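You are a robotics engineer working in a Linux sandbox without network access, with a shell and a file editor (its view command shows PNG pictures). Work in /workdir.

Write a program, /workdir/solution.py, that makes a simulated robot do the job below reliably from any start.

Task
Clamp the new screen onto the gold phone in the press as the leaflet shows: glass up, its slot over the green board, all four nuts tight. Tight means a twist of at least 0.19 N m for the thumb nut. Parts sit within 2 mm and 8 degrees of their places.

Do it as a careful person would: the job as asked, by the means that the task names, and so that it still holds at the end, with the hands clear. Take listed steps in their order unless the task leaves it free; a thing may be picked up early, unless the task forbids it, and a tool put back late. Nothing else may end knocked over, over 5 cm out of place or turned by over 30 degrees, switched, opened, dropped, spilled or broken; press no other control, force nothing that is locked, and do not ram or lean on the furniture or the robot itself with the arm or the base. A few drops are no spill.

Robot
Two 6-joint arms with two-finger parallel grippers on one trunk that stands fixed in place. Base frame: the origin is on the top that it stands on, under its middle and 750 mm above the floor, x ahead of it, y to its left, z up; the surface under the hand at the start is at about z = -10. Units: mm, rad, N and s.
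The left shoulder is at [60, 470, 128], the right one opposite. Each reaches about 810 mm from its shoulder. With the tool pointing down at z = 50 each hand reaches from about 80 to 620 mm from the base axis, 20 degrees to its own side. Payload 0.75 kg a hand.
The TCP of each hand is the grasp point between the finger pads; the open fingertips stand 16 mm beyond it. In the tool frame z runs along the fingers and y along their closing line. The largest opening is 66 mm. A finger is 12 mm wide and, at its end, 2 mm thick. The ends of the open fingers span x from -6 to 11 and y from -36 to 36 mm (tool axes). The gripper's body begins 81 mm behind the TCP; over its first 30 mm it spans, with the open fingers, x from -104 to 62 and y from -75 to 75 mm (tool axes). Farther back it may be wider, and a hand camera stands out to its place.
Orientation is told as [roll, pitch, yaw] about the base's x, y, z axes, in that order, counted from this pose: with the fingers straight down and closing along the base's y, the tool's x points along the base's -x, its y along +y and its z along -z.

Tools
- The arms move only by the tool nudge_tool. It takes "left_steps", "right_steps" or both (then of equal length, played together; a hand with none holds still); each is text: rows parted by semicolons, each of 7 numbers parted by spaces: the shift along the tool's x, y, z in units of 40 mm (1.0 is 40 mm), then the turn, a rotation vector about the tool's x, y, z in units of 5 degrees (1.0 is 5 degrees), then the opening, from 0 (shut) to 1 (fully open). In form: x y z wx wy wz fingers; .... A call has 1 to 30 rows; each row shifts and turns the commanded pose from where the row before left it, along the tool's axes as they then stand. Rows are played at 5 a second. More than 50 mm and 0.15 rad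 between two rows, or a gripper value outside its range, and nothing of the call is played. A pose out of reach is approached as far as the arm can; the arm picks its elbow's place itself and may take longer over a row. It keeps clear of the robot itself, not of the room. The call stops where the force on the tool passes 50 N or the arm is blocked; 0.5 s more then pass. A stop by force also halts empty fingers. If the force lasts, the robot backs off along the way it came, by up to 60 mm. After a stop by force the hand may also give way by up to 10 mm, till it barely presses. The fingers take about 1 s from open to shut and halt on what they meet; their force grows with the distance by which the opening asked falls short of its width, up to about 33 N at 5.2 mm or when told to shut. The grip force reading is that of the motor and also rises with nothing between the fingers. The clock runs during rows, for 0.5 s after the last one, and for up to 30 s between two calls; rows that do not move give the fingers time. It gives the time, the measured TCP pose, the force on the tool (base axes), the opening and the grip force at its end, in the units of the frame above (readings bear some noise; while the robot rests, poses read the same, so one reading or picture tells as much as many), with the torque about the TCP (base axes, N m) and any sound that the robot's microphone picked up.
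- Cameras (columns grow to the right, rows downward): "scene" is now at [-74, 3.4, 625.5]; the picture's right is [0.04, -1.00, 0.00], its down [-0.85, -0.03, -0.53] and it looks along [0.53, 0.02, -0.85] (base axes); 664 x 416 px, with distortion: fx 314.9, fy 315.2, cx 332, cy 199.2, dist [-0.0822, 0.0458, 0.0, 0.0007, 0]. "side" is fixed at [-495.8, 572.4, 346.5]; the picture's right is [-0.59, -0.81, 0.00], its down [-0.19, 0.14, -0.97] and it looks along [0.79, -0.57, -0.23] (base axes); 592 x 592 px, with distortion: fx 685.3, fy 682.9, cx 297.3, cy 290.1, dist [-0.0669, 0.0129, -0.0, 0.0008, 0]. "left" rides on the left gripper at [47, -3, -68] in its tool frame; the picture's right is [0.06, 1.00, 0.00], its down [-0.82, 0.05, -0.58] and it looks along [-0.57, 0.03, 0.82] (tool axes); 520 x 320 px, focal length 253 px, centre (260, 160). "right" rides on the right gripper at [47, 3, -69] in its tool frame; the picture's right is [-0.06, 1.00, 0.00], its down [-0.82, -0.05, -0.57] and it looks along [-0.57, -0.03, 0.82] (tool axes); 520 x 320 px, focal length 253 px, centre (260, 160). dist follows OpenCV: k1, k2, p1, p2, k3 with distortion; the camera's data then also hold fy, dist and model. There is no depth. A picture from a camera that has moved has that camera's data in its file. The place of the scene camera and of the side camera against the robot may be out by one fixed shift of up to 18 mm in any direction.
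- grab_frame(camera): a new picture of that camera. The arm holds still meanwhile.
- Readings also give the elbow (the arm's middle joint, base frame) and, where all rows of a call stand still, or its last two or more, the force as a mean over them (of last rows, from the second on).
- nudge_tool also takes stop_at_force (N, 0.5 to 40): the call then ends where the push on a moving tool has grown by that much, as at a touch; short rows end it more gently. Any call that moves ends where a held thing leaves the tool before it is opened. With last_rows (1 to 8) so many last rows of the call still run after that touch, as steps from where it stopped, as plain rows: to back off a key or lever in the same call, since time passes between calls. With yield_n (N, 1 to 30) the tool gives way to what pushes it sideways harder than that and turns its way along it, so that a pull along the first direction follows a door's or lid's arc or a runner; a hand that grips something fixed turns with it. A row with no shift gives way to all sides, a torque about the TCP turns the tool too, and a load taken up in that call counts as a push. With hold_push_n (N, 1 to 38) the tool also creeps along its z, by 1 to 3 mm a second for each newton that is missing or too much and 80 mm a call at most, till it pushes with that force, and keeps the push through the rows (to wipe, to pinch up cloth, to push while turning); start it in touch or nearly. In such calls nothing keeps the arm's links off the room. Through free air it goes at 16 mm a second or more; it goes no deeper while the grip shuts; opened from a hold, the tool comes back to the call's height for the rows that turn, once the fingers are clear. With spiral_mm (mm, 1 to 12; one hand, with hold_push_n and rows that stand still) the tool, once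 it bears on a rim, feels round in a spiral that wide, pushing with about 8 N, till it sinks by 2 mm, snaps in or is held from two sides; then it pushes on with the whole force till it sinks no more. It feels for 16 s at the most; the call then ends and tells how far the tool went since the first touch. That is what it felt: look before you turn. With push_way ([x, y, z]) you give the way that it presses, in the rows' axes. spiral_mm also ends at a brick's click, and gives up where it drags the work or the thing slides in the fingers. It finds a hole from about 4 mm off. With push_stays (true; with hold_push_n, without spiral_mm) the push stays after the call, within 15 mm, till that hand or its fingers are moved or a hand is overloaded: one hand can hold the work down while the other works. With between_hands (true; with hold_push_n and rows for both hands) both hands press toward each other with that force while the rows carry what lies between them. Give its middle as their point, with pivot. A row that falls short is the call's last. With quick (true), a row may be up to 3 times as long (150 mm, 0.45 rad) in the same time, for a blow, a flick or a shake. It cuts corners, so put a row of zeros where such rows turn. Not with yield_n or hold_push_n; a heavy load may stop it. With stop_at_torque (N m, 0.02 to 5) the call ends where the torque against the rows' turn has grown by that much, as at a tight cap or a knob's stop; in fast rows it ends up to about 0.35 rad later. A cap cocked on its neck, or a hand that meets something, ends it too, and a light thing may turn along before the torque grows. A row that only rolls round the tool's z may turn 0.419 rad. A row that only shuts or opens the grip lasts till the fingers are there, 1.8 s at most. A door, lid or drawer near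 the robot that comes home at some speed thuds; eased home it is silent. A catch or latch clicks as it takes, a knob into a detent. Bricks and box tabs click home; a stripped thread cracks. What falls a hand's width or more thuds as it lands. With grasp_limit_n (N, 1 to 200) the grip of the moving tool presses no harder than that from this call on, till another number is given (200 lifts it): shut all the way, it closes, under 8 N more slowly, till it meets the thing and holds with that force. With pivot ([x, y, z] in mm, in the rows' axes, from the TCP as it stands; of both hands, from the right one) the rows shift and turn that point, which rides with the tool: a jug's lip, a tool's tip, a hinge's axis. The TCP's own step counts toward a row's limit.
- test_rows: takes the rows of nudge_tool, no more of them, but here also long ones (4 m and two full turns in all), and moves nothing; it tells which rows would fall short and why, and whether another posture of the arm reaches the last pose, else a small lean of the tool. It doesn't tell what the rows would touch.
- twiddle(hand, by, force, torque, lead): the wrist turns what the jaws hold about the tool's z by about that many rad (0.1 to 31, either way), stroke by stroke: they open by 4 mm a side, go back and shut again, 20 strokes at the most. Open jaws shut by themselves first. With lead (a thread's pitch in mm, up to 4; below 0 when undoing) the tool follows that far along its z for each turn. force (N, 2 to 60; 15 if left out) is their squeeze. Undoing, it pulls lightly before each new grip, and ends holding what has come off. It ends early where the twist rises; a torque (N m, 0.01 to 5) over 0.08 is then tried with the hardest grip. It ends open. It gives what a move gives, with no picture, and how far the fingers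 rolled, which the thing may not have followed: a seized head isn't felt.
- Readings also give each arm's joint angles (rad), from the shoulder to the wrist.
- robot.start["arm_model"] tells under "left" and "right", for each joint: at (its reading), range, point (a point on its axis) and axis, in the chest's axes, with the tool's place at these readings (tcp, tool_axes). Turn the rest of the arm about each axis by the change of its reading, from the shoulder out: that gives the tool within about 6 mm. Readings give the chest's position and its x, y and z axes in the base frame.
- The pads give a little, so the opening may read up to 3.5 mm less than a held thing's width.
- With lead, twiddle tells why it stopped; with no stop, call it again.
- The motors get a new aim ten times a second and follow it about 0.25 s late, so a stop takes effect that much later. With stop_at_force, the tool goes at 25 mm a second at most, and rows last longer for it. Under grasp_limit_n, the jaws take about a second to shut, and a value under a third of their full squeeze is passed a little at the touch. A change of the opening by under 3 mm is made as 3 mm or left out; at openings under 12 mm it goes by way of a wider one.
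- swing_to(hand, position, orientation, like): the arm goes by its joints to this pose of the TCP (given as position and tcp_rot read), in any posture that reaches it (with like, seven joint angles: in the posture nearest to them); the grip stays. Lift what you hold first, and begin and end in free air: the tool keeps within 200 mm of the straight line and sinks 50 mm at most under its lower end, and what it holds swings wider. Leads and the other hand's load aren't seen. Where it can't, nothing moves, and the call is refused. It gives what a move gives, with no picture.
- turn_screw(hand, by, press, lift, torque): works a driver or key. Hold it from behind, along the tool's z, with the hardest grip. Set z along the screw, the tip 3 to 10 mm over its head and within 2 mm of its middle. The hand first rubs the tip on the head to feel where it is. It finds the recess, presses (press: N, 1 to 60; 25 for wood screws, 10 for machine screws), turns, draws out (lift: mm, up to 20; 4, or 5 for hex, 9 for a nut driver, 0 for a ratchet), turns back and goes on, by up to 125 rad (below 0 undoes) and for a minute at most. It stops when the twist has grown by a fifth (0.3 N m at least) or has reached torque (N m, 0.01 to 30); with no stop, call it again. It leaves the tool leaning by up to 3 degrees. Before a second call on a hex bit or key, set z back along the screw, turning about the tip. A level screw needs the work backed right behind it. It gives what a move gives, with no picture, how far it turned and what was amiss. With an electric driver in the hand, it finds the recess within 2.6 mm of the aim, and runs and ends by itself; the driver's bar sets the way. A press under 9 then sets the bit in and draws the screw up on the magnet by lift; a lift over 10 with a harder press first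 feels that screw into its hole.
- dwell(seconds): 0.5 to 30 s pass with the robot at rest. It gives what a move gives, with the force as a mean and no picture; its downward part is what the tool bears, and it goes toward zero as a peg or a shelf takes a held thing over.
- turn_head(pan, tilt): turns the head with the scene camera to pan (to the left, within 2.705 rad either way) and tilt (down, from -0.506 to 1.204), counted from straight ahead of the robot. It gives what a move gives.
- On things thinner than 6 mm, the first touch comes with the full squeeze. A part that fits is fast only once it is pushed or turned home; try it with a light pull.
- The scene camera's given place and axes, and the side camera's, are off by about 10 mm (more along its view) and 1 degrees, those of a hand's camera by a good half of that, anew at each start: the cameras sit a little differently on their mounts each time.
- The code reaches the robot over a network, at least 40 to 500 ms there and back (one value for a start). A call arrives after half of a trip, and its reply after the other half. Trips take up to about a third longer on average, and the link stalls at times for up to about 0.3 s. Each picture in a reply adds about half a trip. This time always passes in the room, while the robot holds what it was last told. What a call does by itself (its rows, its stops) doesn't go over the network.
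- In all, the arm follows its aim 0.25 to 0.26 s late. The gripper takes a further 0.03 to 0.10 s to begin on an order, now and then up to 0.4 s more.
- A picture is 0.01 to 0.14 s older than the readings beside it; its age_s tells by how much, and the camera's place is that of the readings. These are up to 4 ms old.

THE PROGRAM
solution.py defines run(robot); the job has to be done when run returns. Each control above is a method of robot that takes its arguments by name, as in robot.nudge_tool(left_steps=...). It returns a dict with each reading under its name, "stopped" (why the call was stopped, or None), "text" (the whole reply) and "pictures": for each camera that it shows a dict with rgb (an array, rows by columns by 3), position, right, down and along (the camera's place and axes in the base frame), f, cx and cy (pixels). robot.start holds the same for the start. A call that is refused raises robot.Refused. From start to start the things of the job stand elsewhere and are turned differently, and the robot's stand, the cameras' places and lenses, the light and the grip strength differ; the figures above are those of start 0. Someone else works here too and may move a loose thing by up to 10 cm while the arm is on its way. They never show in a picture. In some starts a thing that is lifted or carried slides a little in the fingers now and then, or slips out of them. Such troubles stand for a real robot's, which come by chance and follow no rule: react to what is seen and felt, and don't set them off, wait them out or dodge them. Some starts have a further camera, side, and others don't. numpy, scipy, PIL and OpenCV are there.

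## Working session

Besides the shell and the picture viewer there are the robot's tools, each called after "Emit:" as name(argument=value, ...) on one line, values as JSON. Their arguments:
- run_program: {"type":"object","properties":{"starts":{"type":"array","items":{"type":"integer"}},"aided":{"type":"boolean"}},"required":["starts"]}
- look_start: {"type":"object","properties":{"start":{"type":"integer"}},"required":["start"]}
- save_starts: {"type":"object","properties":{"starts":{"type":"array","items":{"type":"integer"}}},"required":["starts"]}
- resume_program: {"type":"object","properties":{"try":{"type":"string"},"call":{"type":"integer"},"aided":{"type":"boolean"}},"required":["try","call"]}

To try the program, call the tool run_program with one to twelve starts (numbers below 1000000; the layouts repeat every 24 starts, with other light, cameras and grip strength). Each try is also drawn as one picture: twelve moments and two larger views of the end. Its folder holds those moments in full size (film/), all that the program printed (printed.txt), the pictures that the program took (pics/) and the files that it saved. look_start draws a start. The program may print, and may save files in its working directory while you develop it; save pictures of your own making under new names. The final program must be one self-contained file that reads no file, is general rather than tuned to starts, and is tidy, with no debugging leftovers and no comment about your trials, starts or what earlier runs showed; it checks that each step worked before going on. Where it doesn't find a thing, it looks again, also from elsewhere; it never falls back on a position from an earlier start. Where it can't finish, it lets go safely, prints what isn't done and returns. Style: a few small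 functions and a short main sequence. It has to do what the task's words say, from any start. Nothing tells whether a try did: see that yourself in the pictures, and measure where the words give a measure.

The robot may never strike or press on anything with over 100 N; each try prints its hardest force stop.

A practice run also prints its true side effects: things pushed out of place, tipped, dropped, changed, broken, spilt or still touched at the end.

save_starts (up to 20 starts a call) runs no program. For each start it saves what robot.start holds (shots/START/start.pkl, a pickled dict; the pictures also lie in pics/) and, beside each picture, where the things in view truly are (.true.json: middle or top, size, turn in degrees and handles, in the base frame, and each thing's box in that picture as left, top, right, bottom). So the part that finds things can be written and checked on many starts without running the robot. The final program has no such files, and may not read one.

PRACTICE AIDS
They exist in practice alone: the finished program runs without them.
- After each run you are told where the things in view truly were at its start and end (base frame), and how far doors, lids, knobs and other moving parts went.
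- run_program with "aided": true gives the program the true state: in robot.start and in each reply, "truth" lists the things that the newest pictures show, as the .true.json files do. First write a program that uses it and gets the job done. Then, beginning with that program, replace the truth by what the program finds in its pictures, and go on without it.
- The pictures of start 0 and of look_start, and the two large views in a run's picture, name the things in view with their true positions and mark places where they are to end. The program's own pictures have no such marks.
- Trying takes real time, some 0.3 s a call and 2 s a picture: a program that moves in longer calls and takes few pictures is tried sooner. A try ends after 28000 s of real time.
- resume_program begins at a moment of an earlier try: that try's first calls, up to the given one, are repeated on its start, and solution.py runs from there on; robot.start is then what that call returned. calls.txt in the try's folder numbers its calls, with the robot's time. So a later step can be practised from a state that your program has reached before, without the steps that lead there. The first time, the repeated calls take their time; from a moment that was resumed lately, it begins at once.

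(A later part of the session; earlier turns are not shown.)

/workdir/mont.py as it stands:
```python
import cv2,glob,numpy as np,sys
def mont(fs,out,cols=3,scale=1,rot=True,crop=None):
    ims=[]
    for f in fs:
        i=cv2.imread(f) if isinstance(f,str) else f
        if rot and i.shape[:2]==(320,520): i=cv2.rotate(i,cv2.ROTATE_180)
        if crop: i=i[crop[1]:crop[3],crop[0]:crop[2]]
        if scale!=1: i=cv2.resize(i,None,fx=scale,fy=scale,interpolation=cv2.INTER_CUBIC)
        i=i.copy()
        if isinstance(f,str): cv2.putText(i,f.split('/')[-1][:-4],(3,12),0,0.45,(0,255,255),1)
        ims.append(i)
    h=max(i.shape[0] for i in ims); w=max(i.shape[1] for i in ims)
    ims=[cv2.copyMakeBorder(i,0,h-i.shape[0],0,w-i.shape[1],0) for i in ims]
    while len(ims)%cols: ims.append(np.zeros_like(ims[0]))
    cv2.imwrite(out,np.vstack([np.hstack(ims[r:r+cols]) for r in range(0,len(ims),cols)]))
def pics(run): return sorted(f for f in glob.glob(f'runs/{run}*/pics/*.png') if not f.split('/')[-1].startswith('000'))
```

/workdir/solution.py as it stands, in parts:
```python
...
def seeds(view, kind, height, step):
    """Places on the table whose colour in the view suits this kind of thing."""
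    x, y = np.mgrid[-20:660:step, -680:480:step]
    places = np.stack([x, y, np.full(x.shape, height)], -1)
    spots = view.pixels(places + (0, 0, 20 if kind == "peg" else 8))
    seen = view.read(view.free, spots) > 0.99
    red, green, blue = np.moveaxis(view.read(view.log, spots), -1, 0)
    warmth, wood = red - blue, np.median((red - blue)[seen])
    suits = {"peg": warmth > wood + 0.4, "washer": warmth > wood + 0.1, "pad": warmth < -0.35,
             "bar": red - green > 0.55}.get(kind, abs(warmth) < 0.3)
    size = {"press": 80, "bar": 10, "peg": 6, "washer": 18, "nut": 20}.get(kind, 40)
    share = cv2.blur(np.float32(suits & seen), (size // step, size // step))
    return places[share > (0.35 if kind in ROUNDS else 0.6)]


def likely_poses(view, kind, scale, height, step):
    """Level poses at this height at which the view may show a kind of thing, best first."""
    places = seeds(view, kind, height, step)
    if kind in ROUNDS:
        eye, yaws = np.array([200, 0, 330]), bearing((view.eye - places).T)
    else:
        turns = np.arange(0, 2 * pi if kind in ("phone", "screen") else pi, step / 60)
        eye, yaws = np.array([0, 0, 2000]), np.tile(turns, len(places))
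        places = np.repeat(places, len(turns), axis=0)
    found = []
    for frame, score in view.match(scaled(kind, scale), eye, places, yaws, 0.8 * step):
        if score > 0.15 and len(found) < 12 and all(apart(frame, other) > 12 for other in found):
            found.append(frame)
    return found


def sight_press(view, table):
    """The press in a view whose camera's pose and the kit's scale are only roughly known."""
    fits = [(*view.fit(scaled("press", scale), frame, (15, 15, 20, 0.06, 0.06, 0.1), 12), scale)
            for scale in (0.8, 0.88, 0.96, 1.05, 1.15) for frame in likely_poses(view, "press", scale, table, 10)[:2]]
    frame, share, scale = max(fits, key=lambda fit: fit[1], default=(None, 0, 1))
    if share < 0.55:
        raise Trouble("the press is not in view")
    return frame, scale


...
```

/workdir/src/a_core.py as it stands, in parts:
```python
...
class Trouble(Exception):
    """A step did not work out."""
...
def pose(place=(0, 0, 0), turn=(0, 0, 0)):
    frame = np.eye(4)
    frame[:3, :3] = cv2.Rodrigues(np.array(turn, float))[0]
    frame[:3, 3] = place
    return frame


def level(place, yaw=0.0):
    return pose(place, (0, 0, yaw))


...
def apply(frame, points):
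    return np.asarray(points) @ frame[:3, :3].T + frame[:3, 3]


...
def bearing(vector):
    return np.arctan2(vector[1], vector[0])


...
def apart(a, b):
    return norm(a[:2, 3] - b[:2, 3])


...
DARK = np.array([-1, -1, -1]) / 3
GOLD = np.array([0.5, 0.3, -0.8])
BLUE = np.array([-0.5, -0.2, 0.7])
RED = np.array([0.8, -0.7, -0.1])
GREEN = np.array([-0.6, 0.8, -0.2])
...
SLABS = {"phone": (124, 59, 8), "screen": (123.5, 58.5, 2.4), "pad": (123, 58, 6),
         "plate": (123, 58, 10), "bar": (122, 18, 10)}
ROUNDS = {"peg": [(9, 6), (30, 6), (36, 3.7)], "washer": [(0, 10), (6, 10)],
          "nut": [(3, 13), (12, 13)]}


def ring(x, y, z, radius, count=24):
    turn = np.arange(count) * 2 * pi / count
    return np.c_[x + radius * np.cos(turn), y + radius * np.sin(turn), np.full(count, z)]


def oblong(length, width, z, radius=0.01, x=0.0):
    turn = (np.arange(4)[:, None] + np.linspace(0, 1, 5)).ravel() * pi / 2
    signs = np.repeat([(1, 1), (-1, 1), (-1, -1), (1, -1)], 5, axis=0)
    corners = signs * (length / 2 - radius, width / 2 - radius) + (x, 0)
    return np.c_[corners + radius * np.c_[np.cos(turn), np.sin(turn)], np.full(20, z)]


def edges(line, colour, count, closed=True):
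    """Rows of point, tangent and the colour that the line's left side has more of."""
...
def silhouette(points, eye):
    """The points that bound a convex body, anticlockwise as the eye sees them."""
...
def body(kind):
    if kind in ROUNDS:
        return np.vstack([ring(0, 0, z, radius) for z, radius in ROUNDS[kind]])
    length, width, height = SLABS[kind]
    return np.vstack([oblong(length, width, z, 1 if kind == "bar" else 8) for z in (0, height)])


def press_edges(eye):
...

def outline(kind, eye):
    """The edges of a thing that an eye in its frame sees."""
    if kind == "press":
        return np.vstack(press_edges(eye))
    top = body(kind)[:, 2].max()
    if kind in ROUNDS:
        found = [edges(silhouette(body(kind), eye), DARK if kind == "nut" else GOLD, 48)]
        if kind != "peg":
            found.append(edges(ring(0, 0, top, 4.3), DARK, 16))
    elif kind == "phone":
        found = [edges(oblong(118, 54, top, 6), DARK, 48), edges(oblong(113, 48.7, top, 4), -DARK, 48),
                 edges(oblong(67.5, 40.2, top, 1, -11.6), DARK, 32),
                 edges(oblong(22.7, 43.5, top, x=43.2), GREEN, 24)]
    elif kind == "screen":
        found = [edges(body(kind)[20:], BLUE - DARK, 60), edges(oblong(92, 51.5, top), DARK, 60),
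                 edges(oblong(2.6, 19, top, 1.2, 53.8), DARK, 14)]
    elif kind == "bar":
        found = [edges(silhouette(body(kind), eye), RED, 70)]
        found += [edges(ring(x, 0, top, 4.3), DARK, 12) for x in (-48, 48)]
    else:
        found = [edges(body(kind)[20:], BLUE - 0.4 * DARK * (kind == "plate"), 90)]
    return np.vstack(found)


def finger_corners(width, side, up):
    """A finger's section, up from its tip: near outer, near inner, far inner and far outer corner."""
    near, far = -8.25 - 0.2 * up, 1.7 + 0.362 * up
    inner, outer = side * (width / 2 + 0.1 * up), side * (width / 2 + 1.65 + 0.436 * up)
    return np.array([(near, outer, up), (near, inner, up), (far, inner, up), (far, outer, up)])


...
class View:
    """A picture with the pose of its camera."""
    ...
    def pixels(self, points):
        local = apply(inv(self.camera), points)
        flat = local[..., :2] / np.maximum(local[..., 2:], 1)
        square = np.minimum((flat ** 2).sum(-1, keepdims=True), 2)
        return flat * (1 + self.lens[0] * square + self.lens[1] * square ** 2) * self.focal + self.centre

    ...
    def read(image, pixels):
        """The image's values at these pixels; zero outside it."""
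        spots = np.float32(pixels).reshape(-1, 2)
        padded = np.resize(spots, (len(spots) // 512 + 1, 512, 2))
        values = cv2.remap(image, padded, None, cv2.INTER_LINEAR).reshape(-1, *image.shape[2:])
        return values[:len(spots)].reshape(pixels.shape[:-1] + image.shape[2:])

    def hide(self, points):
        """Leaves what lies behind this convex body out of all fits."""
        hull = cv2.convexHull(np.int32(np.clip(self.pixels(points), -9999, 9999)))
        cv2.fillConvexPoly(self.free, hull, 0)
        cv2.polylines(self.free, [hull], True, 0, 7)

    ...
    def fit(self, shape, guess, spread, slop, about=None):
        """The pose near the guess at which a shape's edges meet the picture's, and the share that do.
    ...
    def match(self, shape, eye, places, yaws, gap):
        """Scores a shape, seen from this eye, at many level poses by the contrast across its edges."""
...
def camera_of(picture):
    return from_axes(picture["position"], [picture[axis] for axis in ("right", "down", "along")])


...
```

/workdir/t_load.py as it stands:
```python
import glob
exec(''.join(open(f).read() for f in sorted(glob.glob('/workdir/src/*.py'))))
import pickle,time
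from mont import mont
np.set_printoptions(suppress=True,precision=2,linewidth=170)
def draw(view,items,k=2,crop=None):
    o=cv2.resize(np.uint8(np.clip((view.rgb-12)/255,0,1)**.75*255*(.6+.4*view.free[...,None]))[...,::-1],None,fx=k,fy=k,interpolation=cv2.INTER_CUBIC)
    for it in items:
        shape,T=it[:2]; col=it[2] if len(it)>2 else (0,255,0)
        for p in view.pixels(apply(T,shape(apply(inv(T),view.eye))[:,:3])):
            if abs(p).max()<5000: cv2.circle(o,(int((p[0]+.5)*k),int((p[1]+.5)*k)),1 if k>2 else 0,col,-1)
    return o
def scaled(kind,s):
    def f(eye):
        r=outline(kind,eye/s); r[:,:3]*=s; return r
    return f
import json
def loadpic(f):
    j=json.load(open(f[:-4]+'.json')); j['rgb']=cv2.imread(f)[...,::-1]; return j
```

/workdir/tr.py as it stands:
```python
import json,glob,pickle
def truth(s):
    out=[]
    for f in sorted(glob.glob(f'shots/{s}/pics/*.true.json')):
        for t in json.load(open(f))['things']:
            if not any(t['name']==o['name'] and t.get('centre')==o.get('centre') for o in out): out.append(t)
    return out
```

View /workdir/v/a.png

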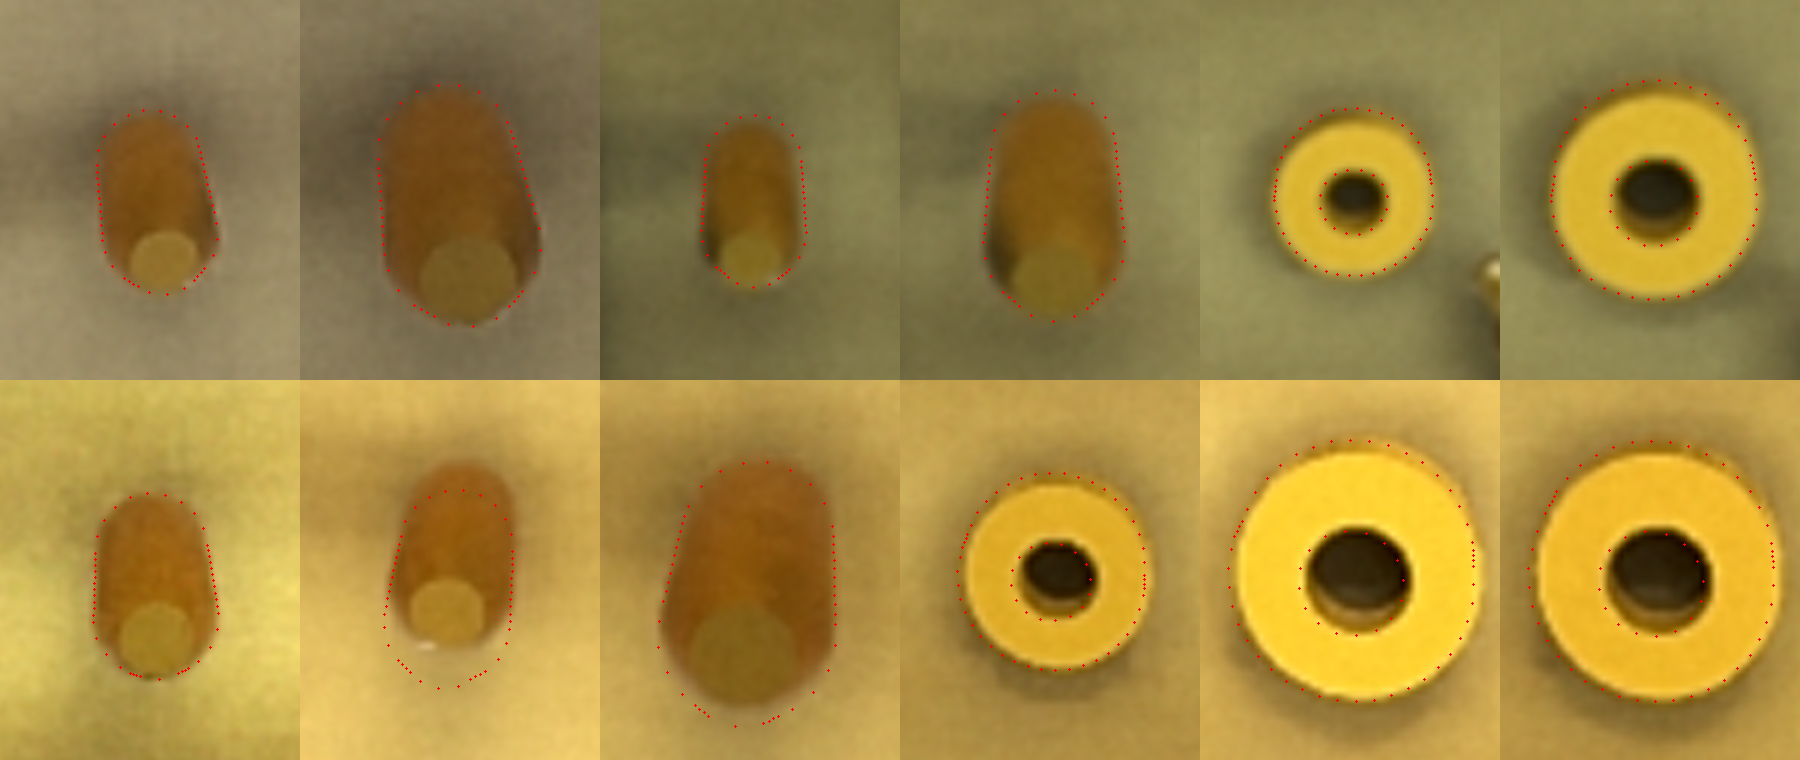

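```bash
cd /workdir && cat >> t_load.py <<'E'
def mkview(l):
    v=View(l['pic'],l['hand']@l['mount'])
    for side in (1, -1):
        corners = [finger_corners(l['width'], side, up) for up in (0, 45)]
        v.hide(apply(l['hand'], np.vstack(corners + [corners[1] + (-8, 0, 5)])))
    return v
def rect(v,F,w,h,k=3,grid=20):
    X,Y=np.meshgrid(np.arange(-w,w,1/k),np.arange(h,-h,-1/k))
    im=np.uint8(np.clip(v.read(v.rgb,v.pixels(apply(F,np.stack([X,Y,0*X],-1))))-12,0,255))[...,::-1].copy()
    for x in range(-(w//grid)*grid,w,grid):
        for y in range(-(h//grid)*grid,h,grid): cv2.circle(im,(int((x+w)*k),int((h-y)*k)),1+(x==0 and y==0),(255,0,0),-1)
    return im
E
cat > t13.py <<'E'
from t_load import *
ims=[]
for st,c in((14,(250,105)),(17,(265,150))):
    D=pickle.load(open(f'runs/011_start{st}/log.pkl','rb')); z=D['press'][2,3]
    for l in D['log']:
        v=mkview(l)
        if v.read(v.free,v.pixels(apply(level((*c,z)),oblong(60,100,0)))).min()>.9 and norm(v.eye[:2]-c)<260:
            print(st,l['arm'],v.eye); ims.append(rect(v,level((*c,z+14*D['scale']),-pi/2),90,70))
mont(ims[:9],'v/a.png',3,rot=False)
E
python t13.py
```

```text
14 left [240.58 122.55 296.49]
14 left [ 98.26 126.62 302.58]
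17 right [229.86 -36.92 298.65]
17 left [235.3  322.23 301.82]
17 left [233.85 119.89 294.99]
17 left [ 91.03 121.61 301.59]
```

View /workdir/v/a.png

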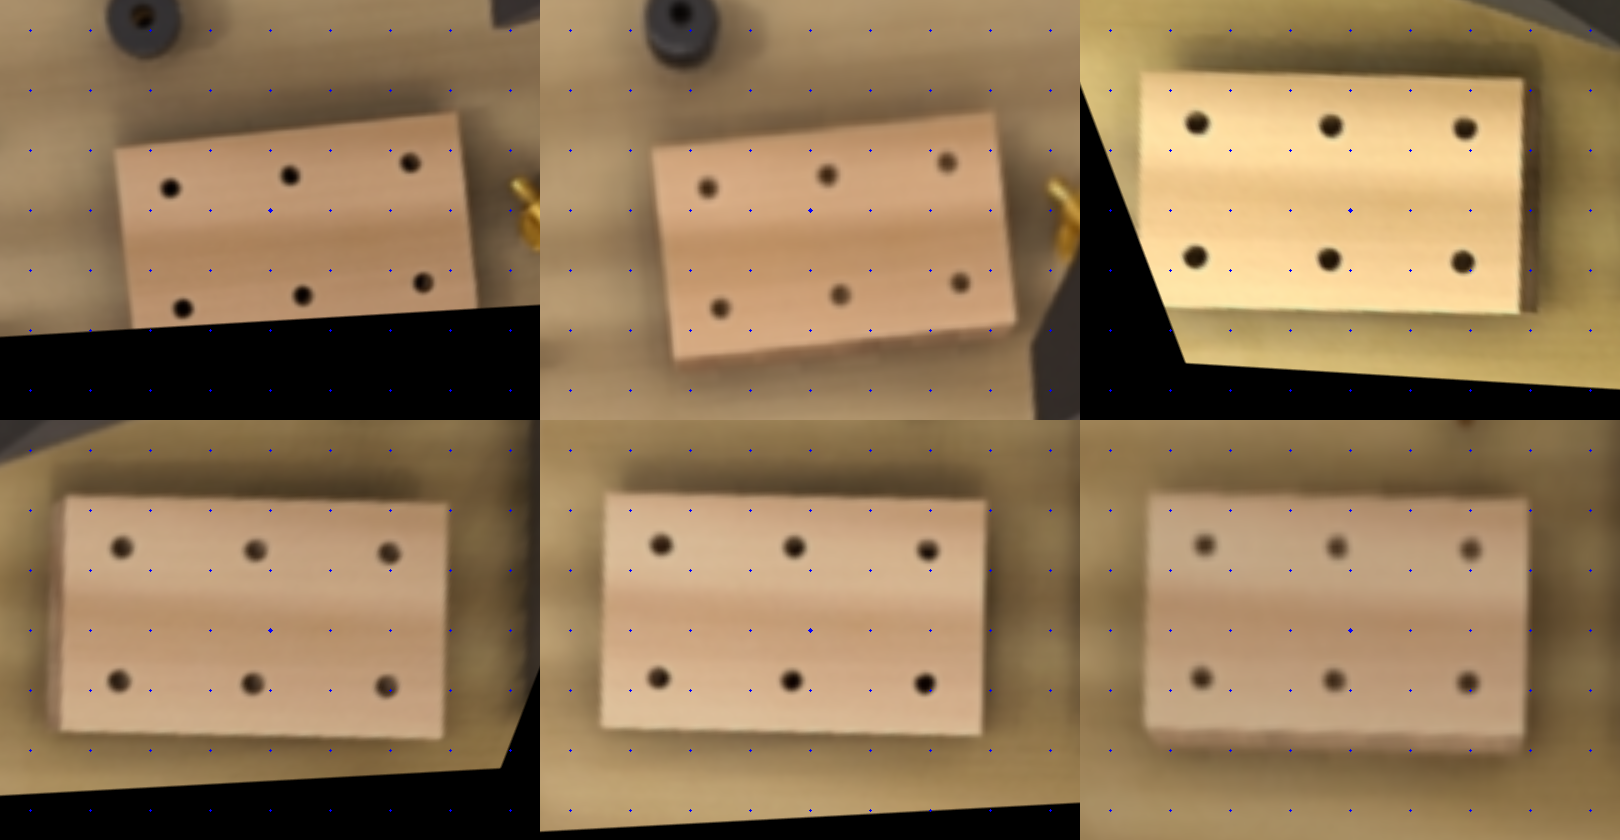

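```bash
cd /workdir && cat > t14.py <<'E'
from t_load import *
ims=[]
for st in(14,17,20,2,7):
    D=pickle.load(open(f'runs/011_start{st}/log.pkl','rb')); z=D['press'][2,3]
    acc=0;wt=0
    X,Y=np.meshgrid(np.arange(660,330,-1.),np.arange(420,-400,-1.),indexing='ij'); P=np.stack([X,Y,0*X+z],-1)
    for l in D['log']:
        v=mkview(l); px=v.pixels(P); w=(v.read(v.free,px)>.99)/norm(P-v.eye,axis=-1)**14*1e35
        acc=acc+v.read(v.rgb,px)*w[...,None]; wt=wt+w
    im=np.uint8(np.clip(acc/(wt[...,None]+1e-12)-12,0,255))[...,::-1].copy()
    for y in range(20,820,100): cv2.line(im,(y,0),(y,330),(255,0,0),1)
    cv2.putText(im,'%d %.3f'%(st,D['scale']),(3,320),0,.6,(0,255,255),1)
    ims.append(im)
mont(ims,'v/a.png',2,rot=False)
E
python t14.py
```

```text
(no output)
```

View /workdir/v/a.png

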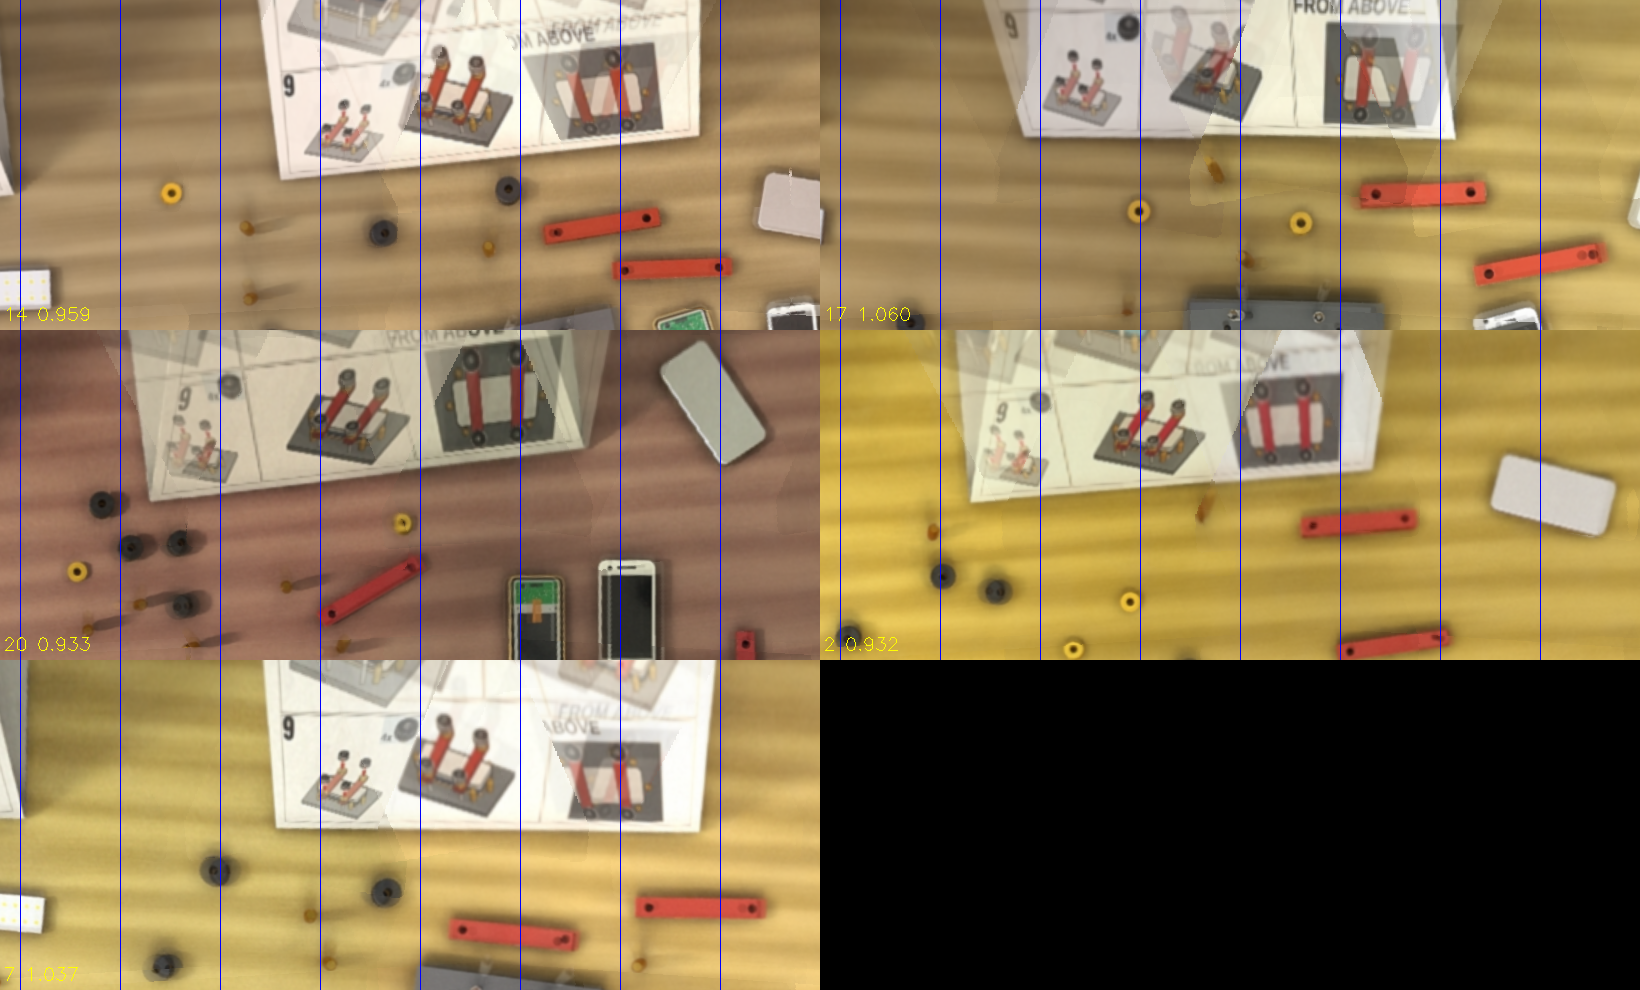

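```bash
cd /workdir && python - <<'E'
s=open('/workdir/src/a_core.py').read()
s=s.replace('''         "plate": (123, 58, 10), "bar": (122, 18, 10)}
ROUNDS = {"peg": [(9, 6), (30, 6), (36, 3.7)], "washer": [(0, 10), (6, 10)],
          "nut": [(3, 13), (12, 13)]}
''','''         "plate": (123, 58, 10), "bar": (122, 18, 10), "tray": (120, 74, 14)}
ROUNDS = {"peg": [(9, 5.8), (30, 5.8), (36, 3.6)], "washer": [(0, 9.9), (6, 9.9)],
          "nut": [(3, 13), (12, 13)]}
PIN = 2.8
TOPPLED = pose((-20, 0, 6), (0, pi / 2, 0))
SLOPE = pose(turn=(0, -pi / 3, 0))
''')
a=s.index('def outline(kind, eye):'); b=s.index('def finger_corners')
s=s[:a]+'''def peg_edges(eye):
    pin = edges(silhouette(np.vstack([ring(0, 0, z, PIN) for z in (0.5, 9)]), eye), GOLD, 20)
    points = pin[:, :3]
    crossing = points + (eye - points) * (9 - points[:, 2:]) / np.maximum(eye[2] - points[:, 2:], 1e-6)
    return [edges(silhouette(body("peg"), eye), GOLD, 48),
            pin[(points[:, 2] < 8) & (norm(crossing[:, :2], axis=1) > 6.5)]]


def outline(kind, eye):
    """The edges of a thing that an eye in its frame sees."""
    if kind == "press":
        return np.vstack(press_edges(eye))
    if kind == "peg":
        return np.vstack(peg_edges(eye))
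    if kind == "toppled peg":
        rows = outline("peg", apply(inv(TOPPLED), eye))
        return np.c_[apply(TOPPLED, rows[:, :3]), rows[:, 3:6] @ TOPPLED[:3, :3].T, rows[:, 6:]]
    if kind == "leaflet":
        line = apply(SLOPE, [(150, 210, 0), (0, 210, 0), (0, -210, 0), (150, -210, 0)])
        return edges(line, BLUE - DARK, 70, False)
    top = body(kind)[:, 2].max()
    face = body(kind)[body(kind)[:, 2] == top]
    if kind == "washer":
        found = [edges(face, GOLD - DARK, 48), edges(ring(0, 0, top, 4.1), DARK, 16)]
    elif kind == "nut":
        found = [edges(silhouette(body(kind), eye), DARK + BLUE, 48), edges(ring(0, 0, top, 4.1), DARK, 12)]
    elif kind == "phone":
        found = [edges(oblong(118, 54, top, 6), DARK, 48), edges(oblong(113, 48.7, top, 4), -DARK, 48),
                 edges(oblong(67.5, 40.2, top, 1, -11.6), DARK, 32),
                 edges(oblong(22.7, 43.5, top, x=43.2), GREEN, 24)]
    elif kind == "screen":
        found = [edges(face, BLUE - DARK, 60), edges(oblong(92, 51.5, top), DARK, 60),
                 edges(oblong(2.6, 19, top, 1.2, 53.8), DARK, 14)]
    elif kind == "bar":
        found = [edges(silhouette(body(kind), eye), RED, 70)]
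        found += [edges(ring(x, 0, top, 4.1), DARK, 12) for x in (-48, 48)]
    elif kind == "tray":
        found = [edges(face, -DARK, 50)]
        found += [edges(ring(x, y, top, 3.5), DARK, 6) for x in (-42, 0, 42) for y in (-21, 21)]
    else:
        found = [edges(face, BLUE - 0.4 * DARK * (kind == "plate"), 90)]
    return np.vstack(found)


'''+s[b:]
s=s.replace('''oblong(length, width, z, 1 if kind == "bar" else 8)''','''oblong(length, width, z, 8 if 50 < width < 60 else 1)''')
open('/workdir/src/a_core.py','w').write(s)
E
cat > src/b_find.py <<'E'


# ---------------------------------------------------------------- finding things

HOLDER = 11


def scaled(kind, scale):
    return lambda eye: outline(kind, eye / scale) * np.repeat([scale, 1], [3, 6])


def seeds(view, kind, height, step):
    """Places on the table whose colour in the view suits this kind of thing."""
    x, y = np.mgrid[-20:660:step, -680:480:step]
    places = np.stack([x, y, np.full(x.shape, height)], -1)
    spots = view.pixels(places + (0, 0, 20 if kind == "peg" else 8))
    seen = (view.read(view.free, spots) > 0.99) & (norm(places - view.eye, axis=-1) < 1.6 * view.eye[2])
    if not seen.any():
        return places[seen]
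    red, green, blue = np.moveaxis(view.read(view.log, spots), -1, 0)
    warmth, wood = red - blue, np.median((red - blue)[seen])
    suits = {"peg": warmth > wood + 0.35, "toppled peg": warmth > wood + 0.3, "washer": warmth > wood + 0.1,
             "pad": warmth < -0.35, "bar": red - green > 0.55, "leaflet": x > 350,
             "tray": (warmth > 0.2) & (red > np.median(red[seen]))}.get(kind, abs(warmth) < 0.3)
    size = {"press": 80, "bar": 10, "peg": 6, "toppled peg": 8, "washer": 18, "nut": 20}.get(kind, 40)
    share = cv2.blur(np.float32(suits & seen), (size // step, size // step))
    return places[share > (0.35 if size < 30 else 0.6)]


def likely_poses(view, kind, scale, height, step, count):
    """Level poses at this height at which the view may show a kind of thing, best first."""
    places = seeds(view, kind, height, step)
    if kind in ROUNDS:
        eye, yaws = np.array([200, 0, 330]), bearing((view.eye - places).T)
    else:
        turns = {"leaflet": np.arange(-0.6, 0.6, 0.04), "toppled peg": np.arange(0, 2 * pi, 0.2)}.get(
            kind, np.arange(0, 2 * pi if kind in ("phone", "screen") else pi, step / 60))
        eye, yaws = np.array([0, 0, 2000]), np.tile(turns, len(places))
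        places = np.repeat(places, len(turns), axis=0)
    found = []
    for frame, score in view.match(scaled(kind, scale), eye, places, yaws, 0.8 * step):
        if score > 0.25 and len(found) < count and all(apart(frame, other) > 12 for other in found):
            found.append(frame)
    return found


def sight_press(view, table):
    """The press in a view whose camera's pose and the kit's scale are only roughly known."""
    fits = [(*view.fit(scaled("press", scale), frame, (15, 15, 20, 0.06, 0.06, 0.1), 12), scale)
            for scale in (0.8, 0.88, 0.96, 1.05, 1.15)
            for frame in likely_poses(view, "press", scale, table, 10, 2)]
    frame, share, scale = max(fits, key=lambda fit: fit[1], default=(None, 0, 1))
    if share < 0.6:
        raise Trouble("the press is not in view")
    return frame, scale
E
cat > t15.py <<'E'
from t_load import *
from tr import truth
import sys,collections
K={'gold phone':'phone','new screen':'screen','blue rubber pad':'pad','pressure plate':'plate','red clamp bar':'bar','brass peg':'peg','yellow washer':'washer','press base':'press'}
R=[];TT=collections.Counter()
for st in(14,17,20,2,7):
    D=pickle.load(open(f'runs/011_start{st}/log.pkl','rb')); z=D['press'][2,3]; s=D['scale']
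    T=truth(st); off=D['press'][:2,3]-T[0]['centre'][:2]
    v=View(D['scene'],camera_of(D['scene']))
    f,q=v.fit(scaled('press',s),D['press'],[10,10,14,.015,.015,.015],25,v.camera); cam=D['press']@inv(f)@v.camera
    v=View(D['scene'],cam); t0=time.time()
    g=likely_poses(v,'leaflet',1,z,12,3); L=[v.fit(scaled('leaflet',1),x,[10,10,.1,.001,.001,.05],10) for x in g]
    print(st,'scene %.2f'%q,[(x[:2,3].round(),round(np.degrees(bearing(x[:,0]))),round(q,2)) for x,q in L],time.time()-t0)
    leaf=L[0][0]
    for i,l in enumerate(D['log']):
        v=mkview(l); v.hide(apply(leaf@SLOPE,np.array([(x,y,0) for x in(5,200) for y in(-225,225)])))
        for kind in("phone","screen","pad","plate","bar","tray","nut","washer","peg","toppled peg"):
            t0=time.time()
            step=5 if kind in SLABS else 2
            for g in likely_poses(v,kind,s,z+HOLDER*(kind=='screen'),step,3 if kind in SLABS else 8):
                F,q=v.fit(scaled(kind,s),g,[3,3,2,.002,.002,.1],step)
                sc=v.match(scaled(kind,s),apply(inv(F),v.eye),F[None,:3,3],np.array([bearing(F[:,0])]),2)[0][1]
                c=[t for t in T if K[t['name']]==kind.split()[-1] and bool(t['tilt'])==(' ' in kind)]
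                d=min([norm(F[:2,3]-off-t['centre'][:2]) for t in c],default=-1)
                col=v.read(v.log,v.pixels(apply(F,[[0,0,20 if kind=='peg' else 6]])))[0]
                R.append((st,i,kind,F,q,sc,d,norm(v.eye-F[:3,3]),col))
            TT[kind]+=time.time()-t0
print({k:round(v/5,1) for k,v in TT.items()})
pickle.dump(R,open('t15.pkl','wb'))
E
python t15.py; cat > t16.py <<'E'
from t_load import *
R=pickle.load(open('t15.pkl','rb'))
for kind in("phone","screen","pad","plate","bar","washer","peg","toppled peg","nut","tray"):
    r=[x for x in R if x[2]==kind]
    g=np.array([x[4:6] for x in r if 0<=x[6]<12]).reshape(-1,2); b=np.array([x[4:6] for x in r if not 0<=x[6]<12]).reshape(-1,2)
    P=lambda a:np.percentile(a,[0,10,50,90,100]) if len(a) else ''
    print('%-8s'%kind,'good',len(g),P(g[:,0]),P(g[:,1]),'| bad',len(b),P(b[:,0]),P(b[:,1]))
E
python t16.py
```

```text
14 scene 0.98 [(array([504., -65.]), 6, np.float64(0.79)), (array([504., -65.]), 6, np.float64(0.79)), (array([505., -72.]), 6, np.float64(0.79))] 0.23754286766052246
17 scene 0.99 [(array([524.,   4.]), -1, np.float64(0.91)), (array([524.,  -9.]), -1, np.float64(0.89)), (array([484.,  -2.]), -2, np.float64(0.71))] 0.20606637001037598
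20 scene 0.92 [(array([515.,  52.]), 7, np.float64(0.84)), (array([517.,  40.]), 7, np.float64(0.79)), (array([514.,  64.]), 7, np.float64(0.79))] 0.228363037109375
2 scene 0.94 [(array([505.,  78.]), 5, np.float64(0.81)), (array([505.,  79.]), 5, np.float64(0.81)), (array([506.,  64.]), 5, np.float64(0.77))] 0.22665858268737793
7 scene 0.99 [(array([491., -64.]), -1, np.float64(0.79)), (array([491., -64.]), -1, np.float64(0.79)), (array([491., -72.]), 0, np.float64(0.79))] 0.24829769134521484
{'phone': 4.6, 'screen': 4.0, 'pad': 0.4, 'plate': 1.8, 'bar': 0.7, 'tray': 4.0, 'nut': 1.5, 'washer': 1.1, 'peg': 0.8, 'toppled peg': 1.9}
phone    good 12 [0.53 0.57 0.73 0.98 0.98] [0.33 0.38 0.51 0.93 0.97] | bad 34 [0.17 0.26 0.42 0.61 0.73] [0.03 0.11 0.2  0.55 0.61]
screen   good 21 [0.49 0.87 1.   1.   1.  ] [0.34 0.66 0.98 1.   1.  ] | bad 111 [0.12 0.25 0.41 0.65 0.85] [0.   0.19 0.32 0.51 0.67]
pad      good 21 [0.55 0.58 0.94 1.   1.  ] [0.45 0.61 0.98 1.   1.  ] | bad 38 [0.06 0.27 0.48 0.59 0.64] [0.18 0.28 0.5  0.63 0.65]
plate    good 22 [0.48 0.6  1.   1.   1.  ] [0.43 0.59 0.97 0.99 0.99] | bad 170 [0.25 0.39 0.59 1.   1.  ] [0.24 0.35 0.53 0.85 1.  ]
bar      good 55 [0.37 0.44 0.98 1.   1.  ] [0.4  0.54 0.93 0.98 0.98] | bad 66 [0.04 0.2  0.59 0.68 0.75] [0.05 0.21 0.55 0.63 0.75]
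washer   good 50 [0.19 0.63 0.97 1.   1.  ] [0.29 0.45 0.97 1.   1.  ] | bad 309 [0.14 0.28 0.39 0.58 1.  ] [0.17 0.27 0.38 0.66 1.  ]
peg      good 157 [0.17 0.39 0.91 1.   1.  ] [0.39 0.54 0.92 0.99 1.  ] | bad 201 [0.19 0.28 0.42 0.65 0.88] [0.2  0.3  0.45 0.65 0.95]
toppled peg good 3 [0.47 0.49 0.59 0.6  0.61] [0.6  0.6  0.62 0.63 0.63] | bad 422 [0.15 0.31 0.42 0.77 0.97] [0.15 0.3  0.47 0.85 0.99]
nut      good 0   | bad 543 [0.08 0.25 0.4  1.   1.  ] [0.04 0.32 0.44 1.   1.  ]
tray     good 0   | bad 172 [0.09 0.16 0.28 0.95 1.  ] [0.03 0.16 0.24 0.71 0.99]
```

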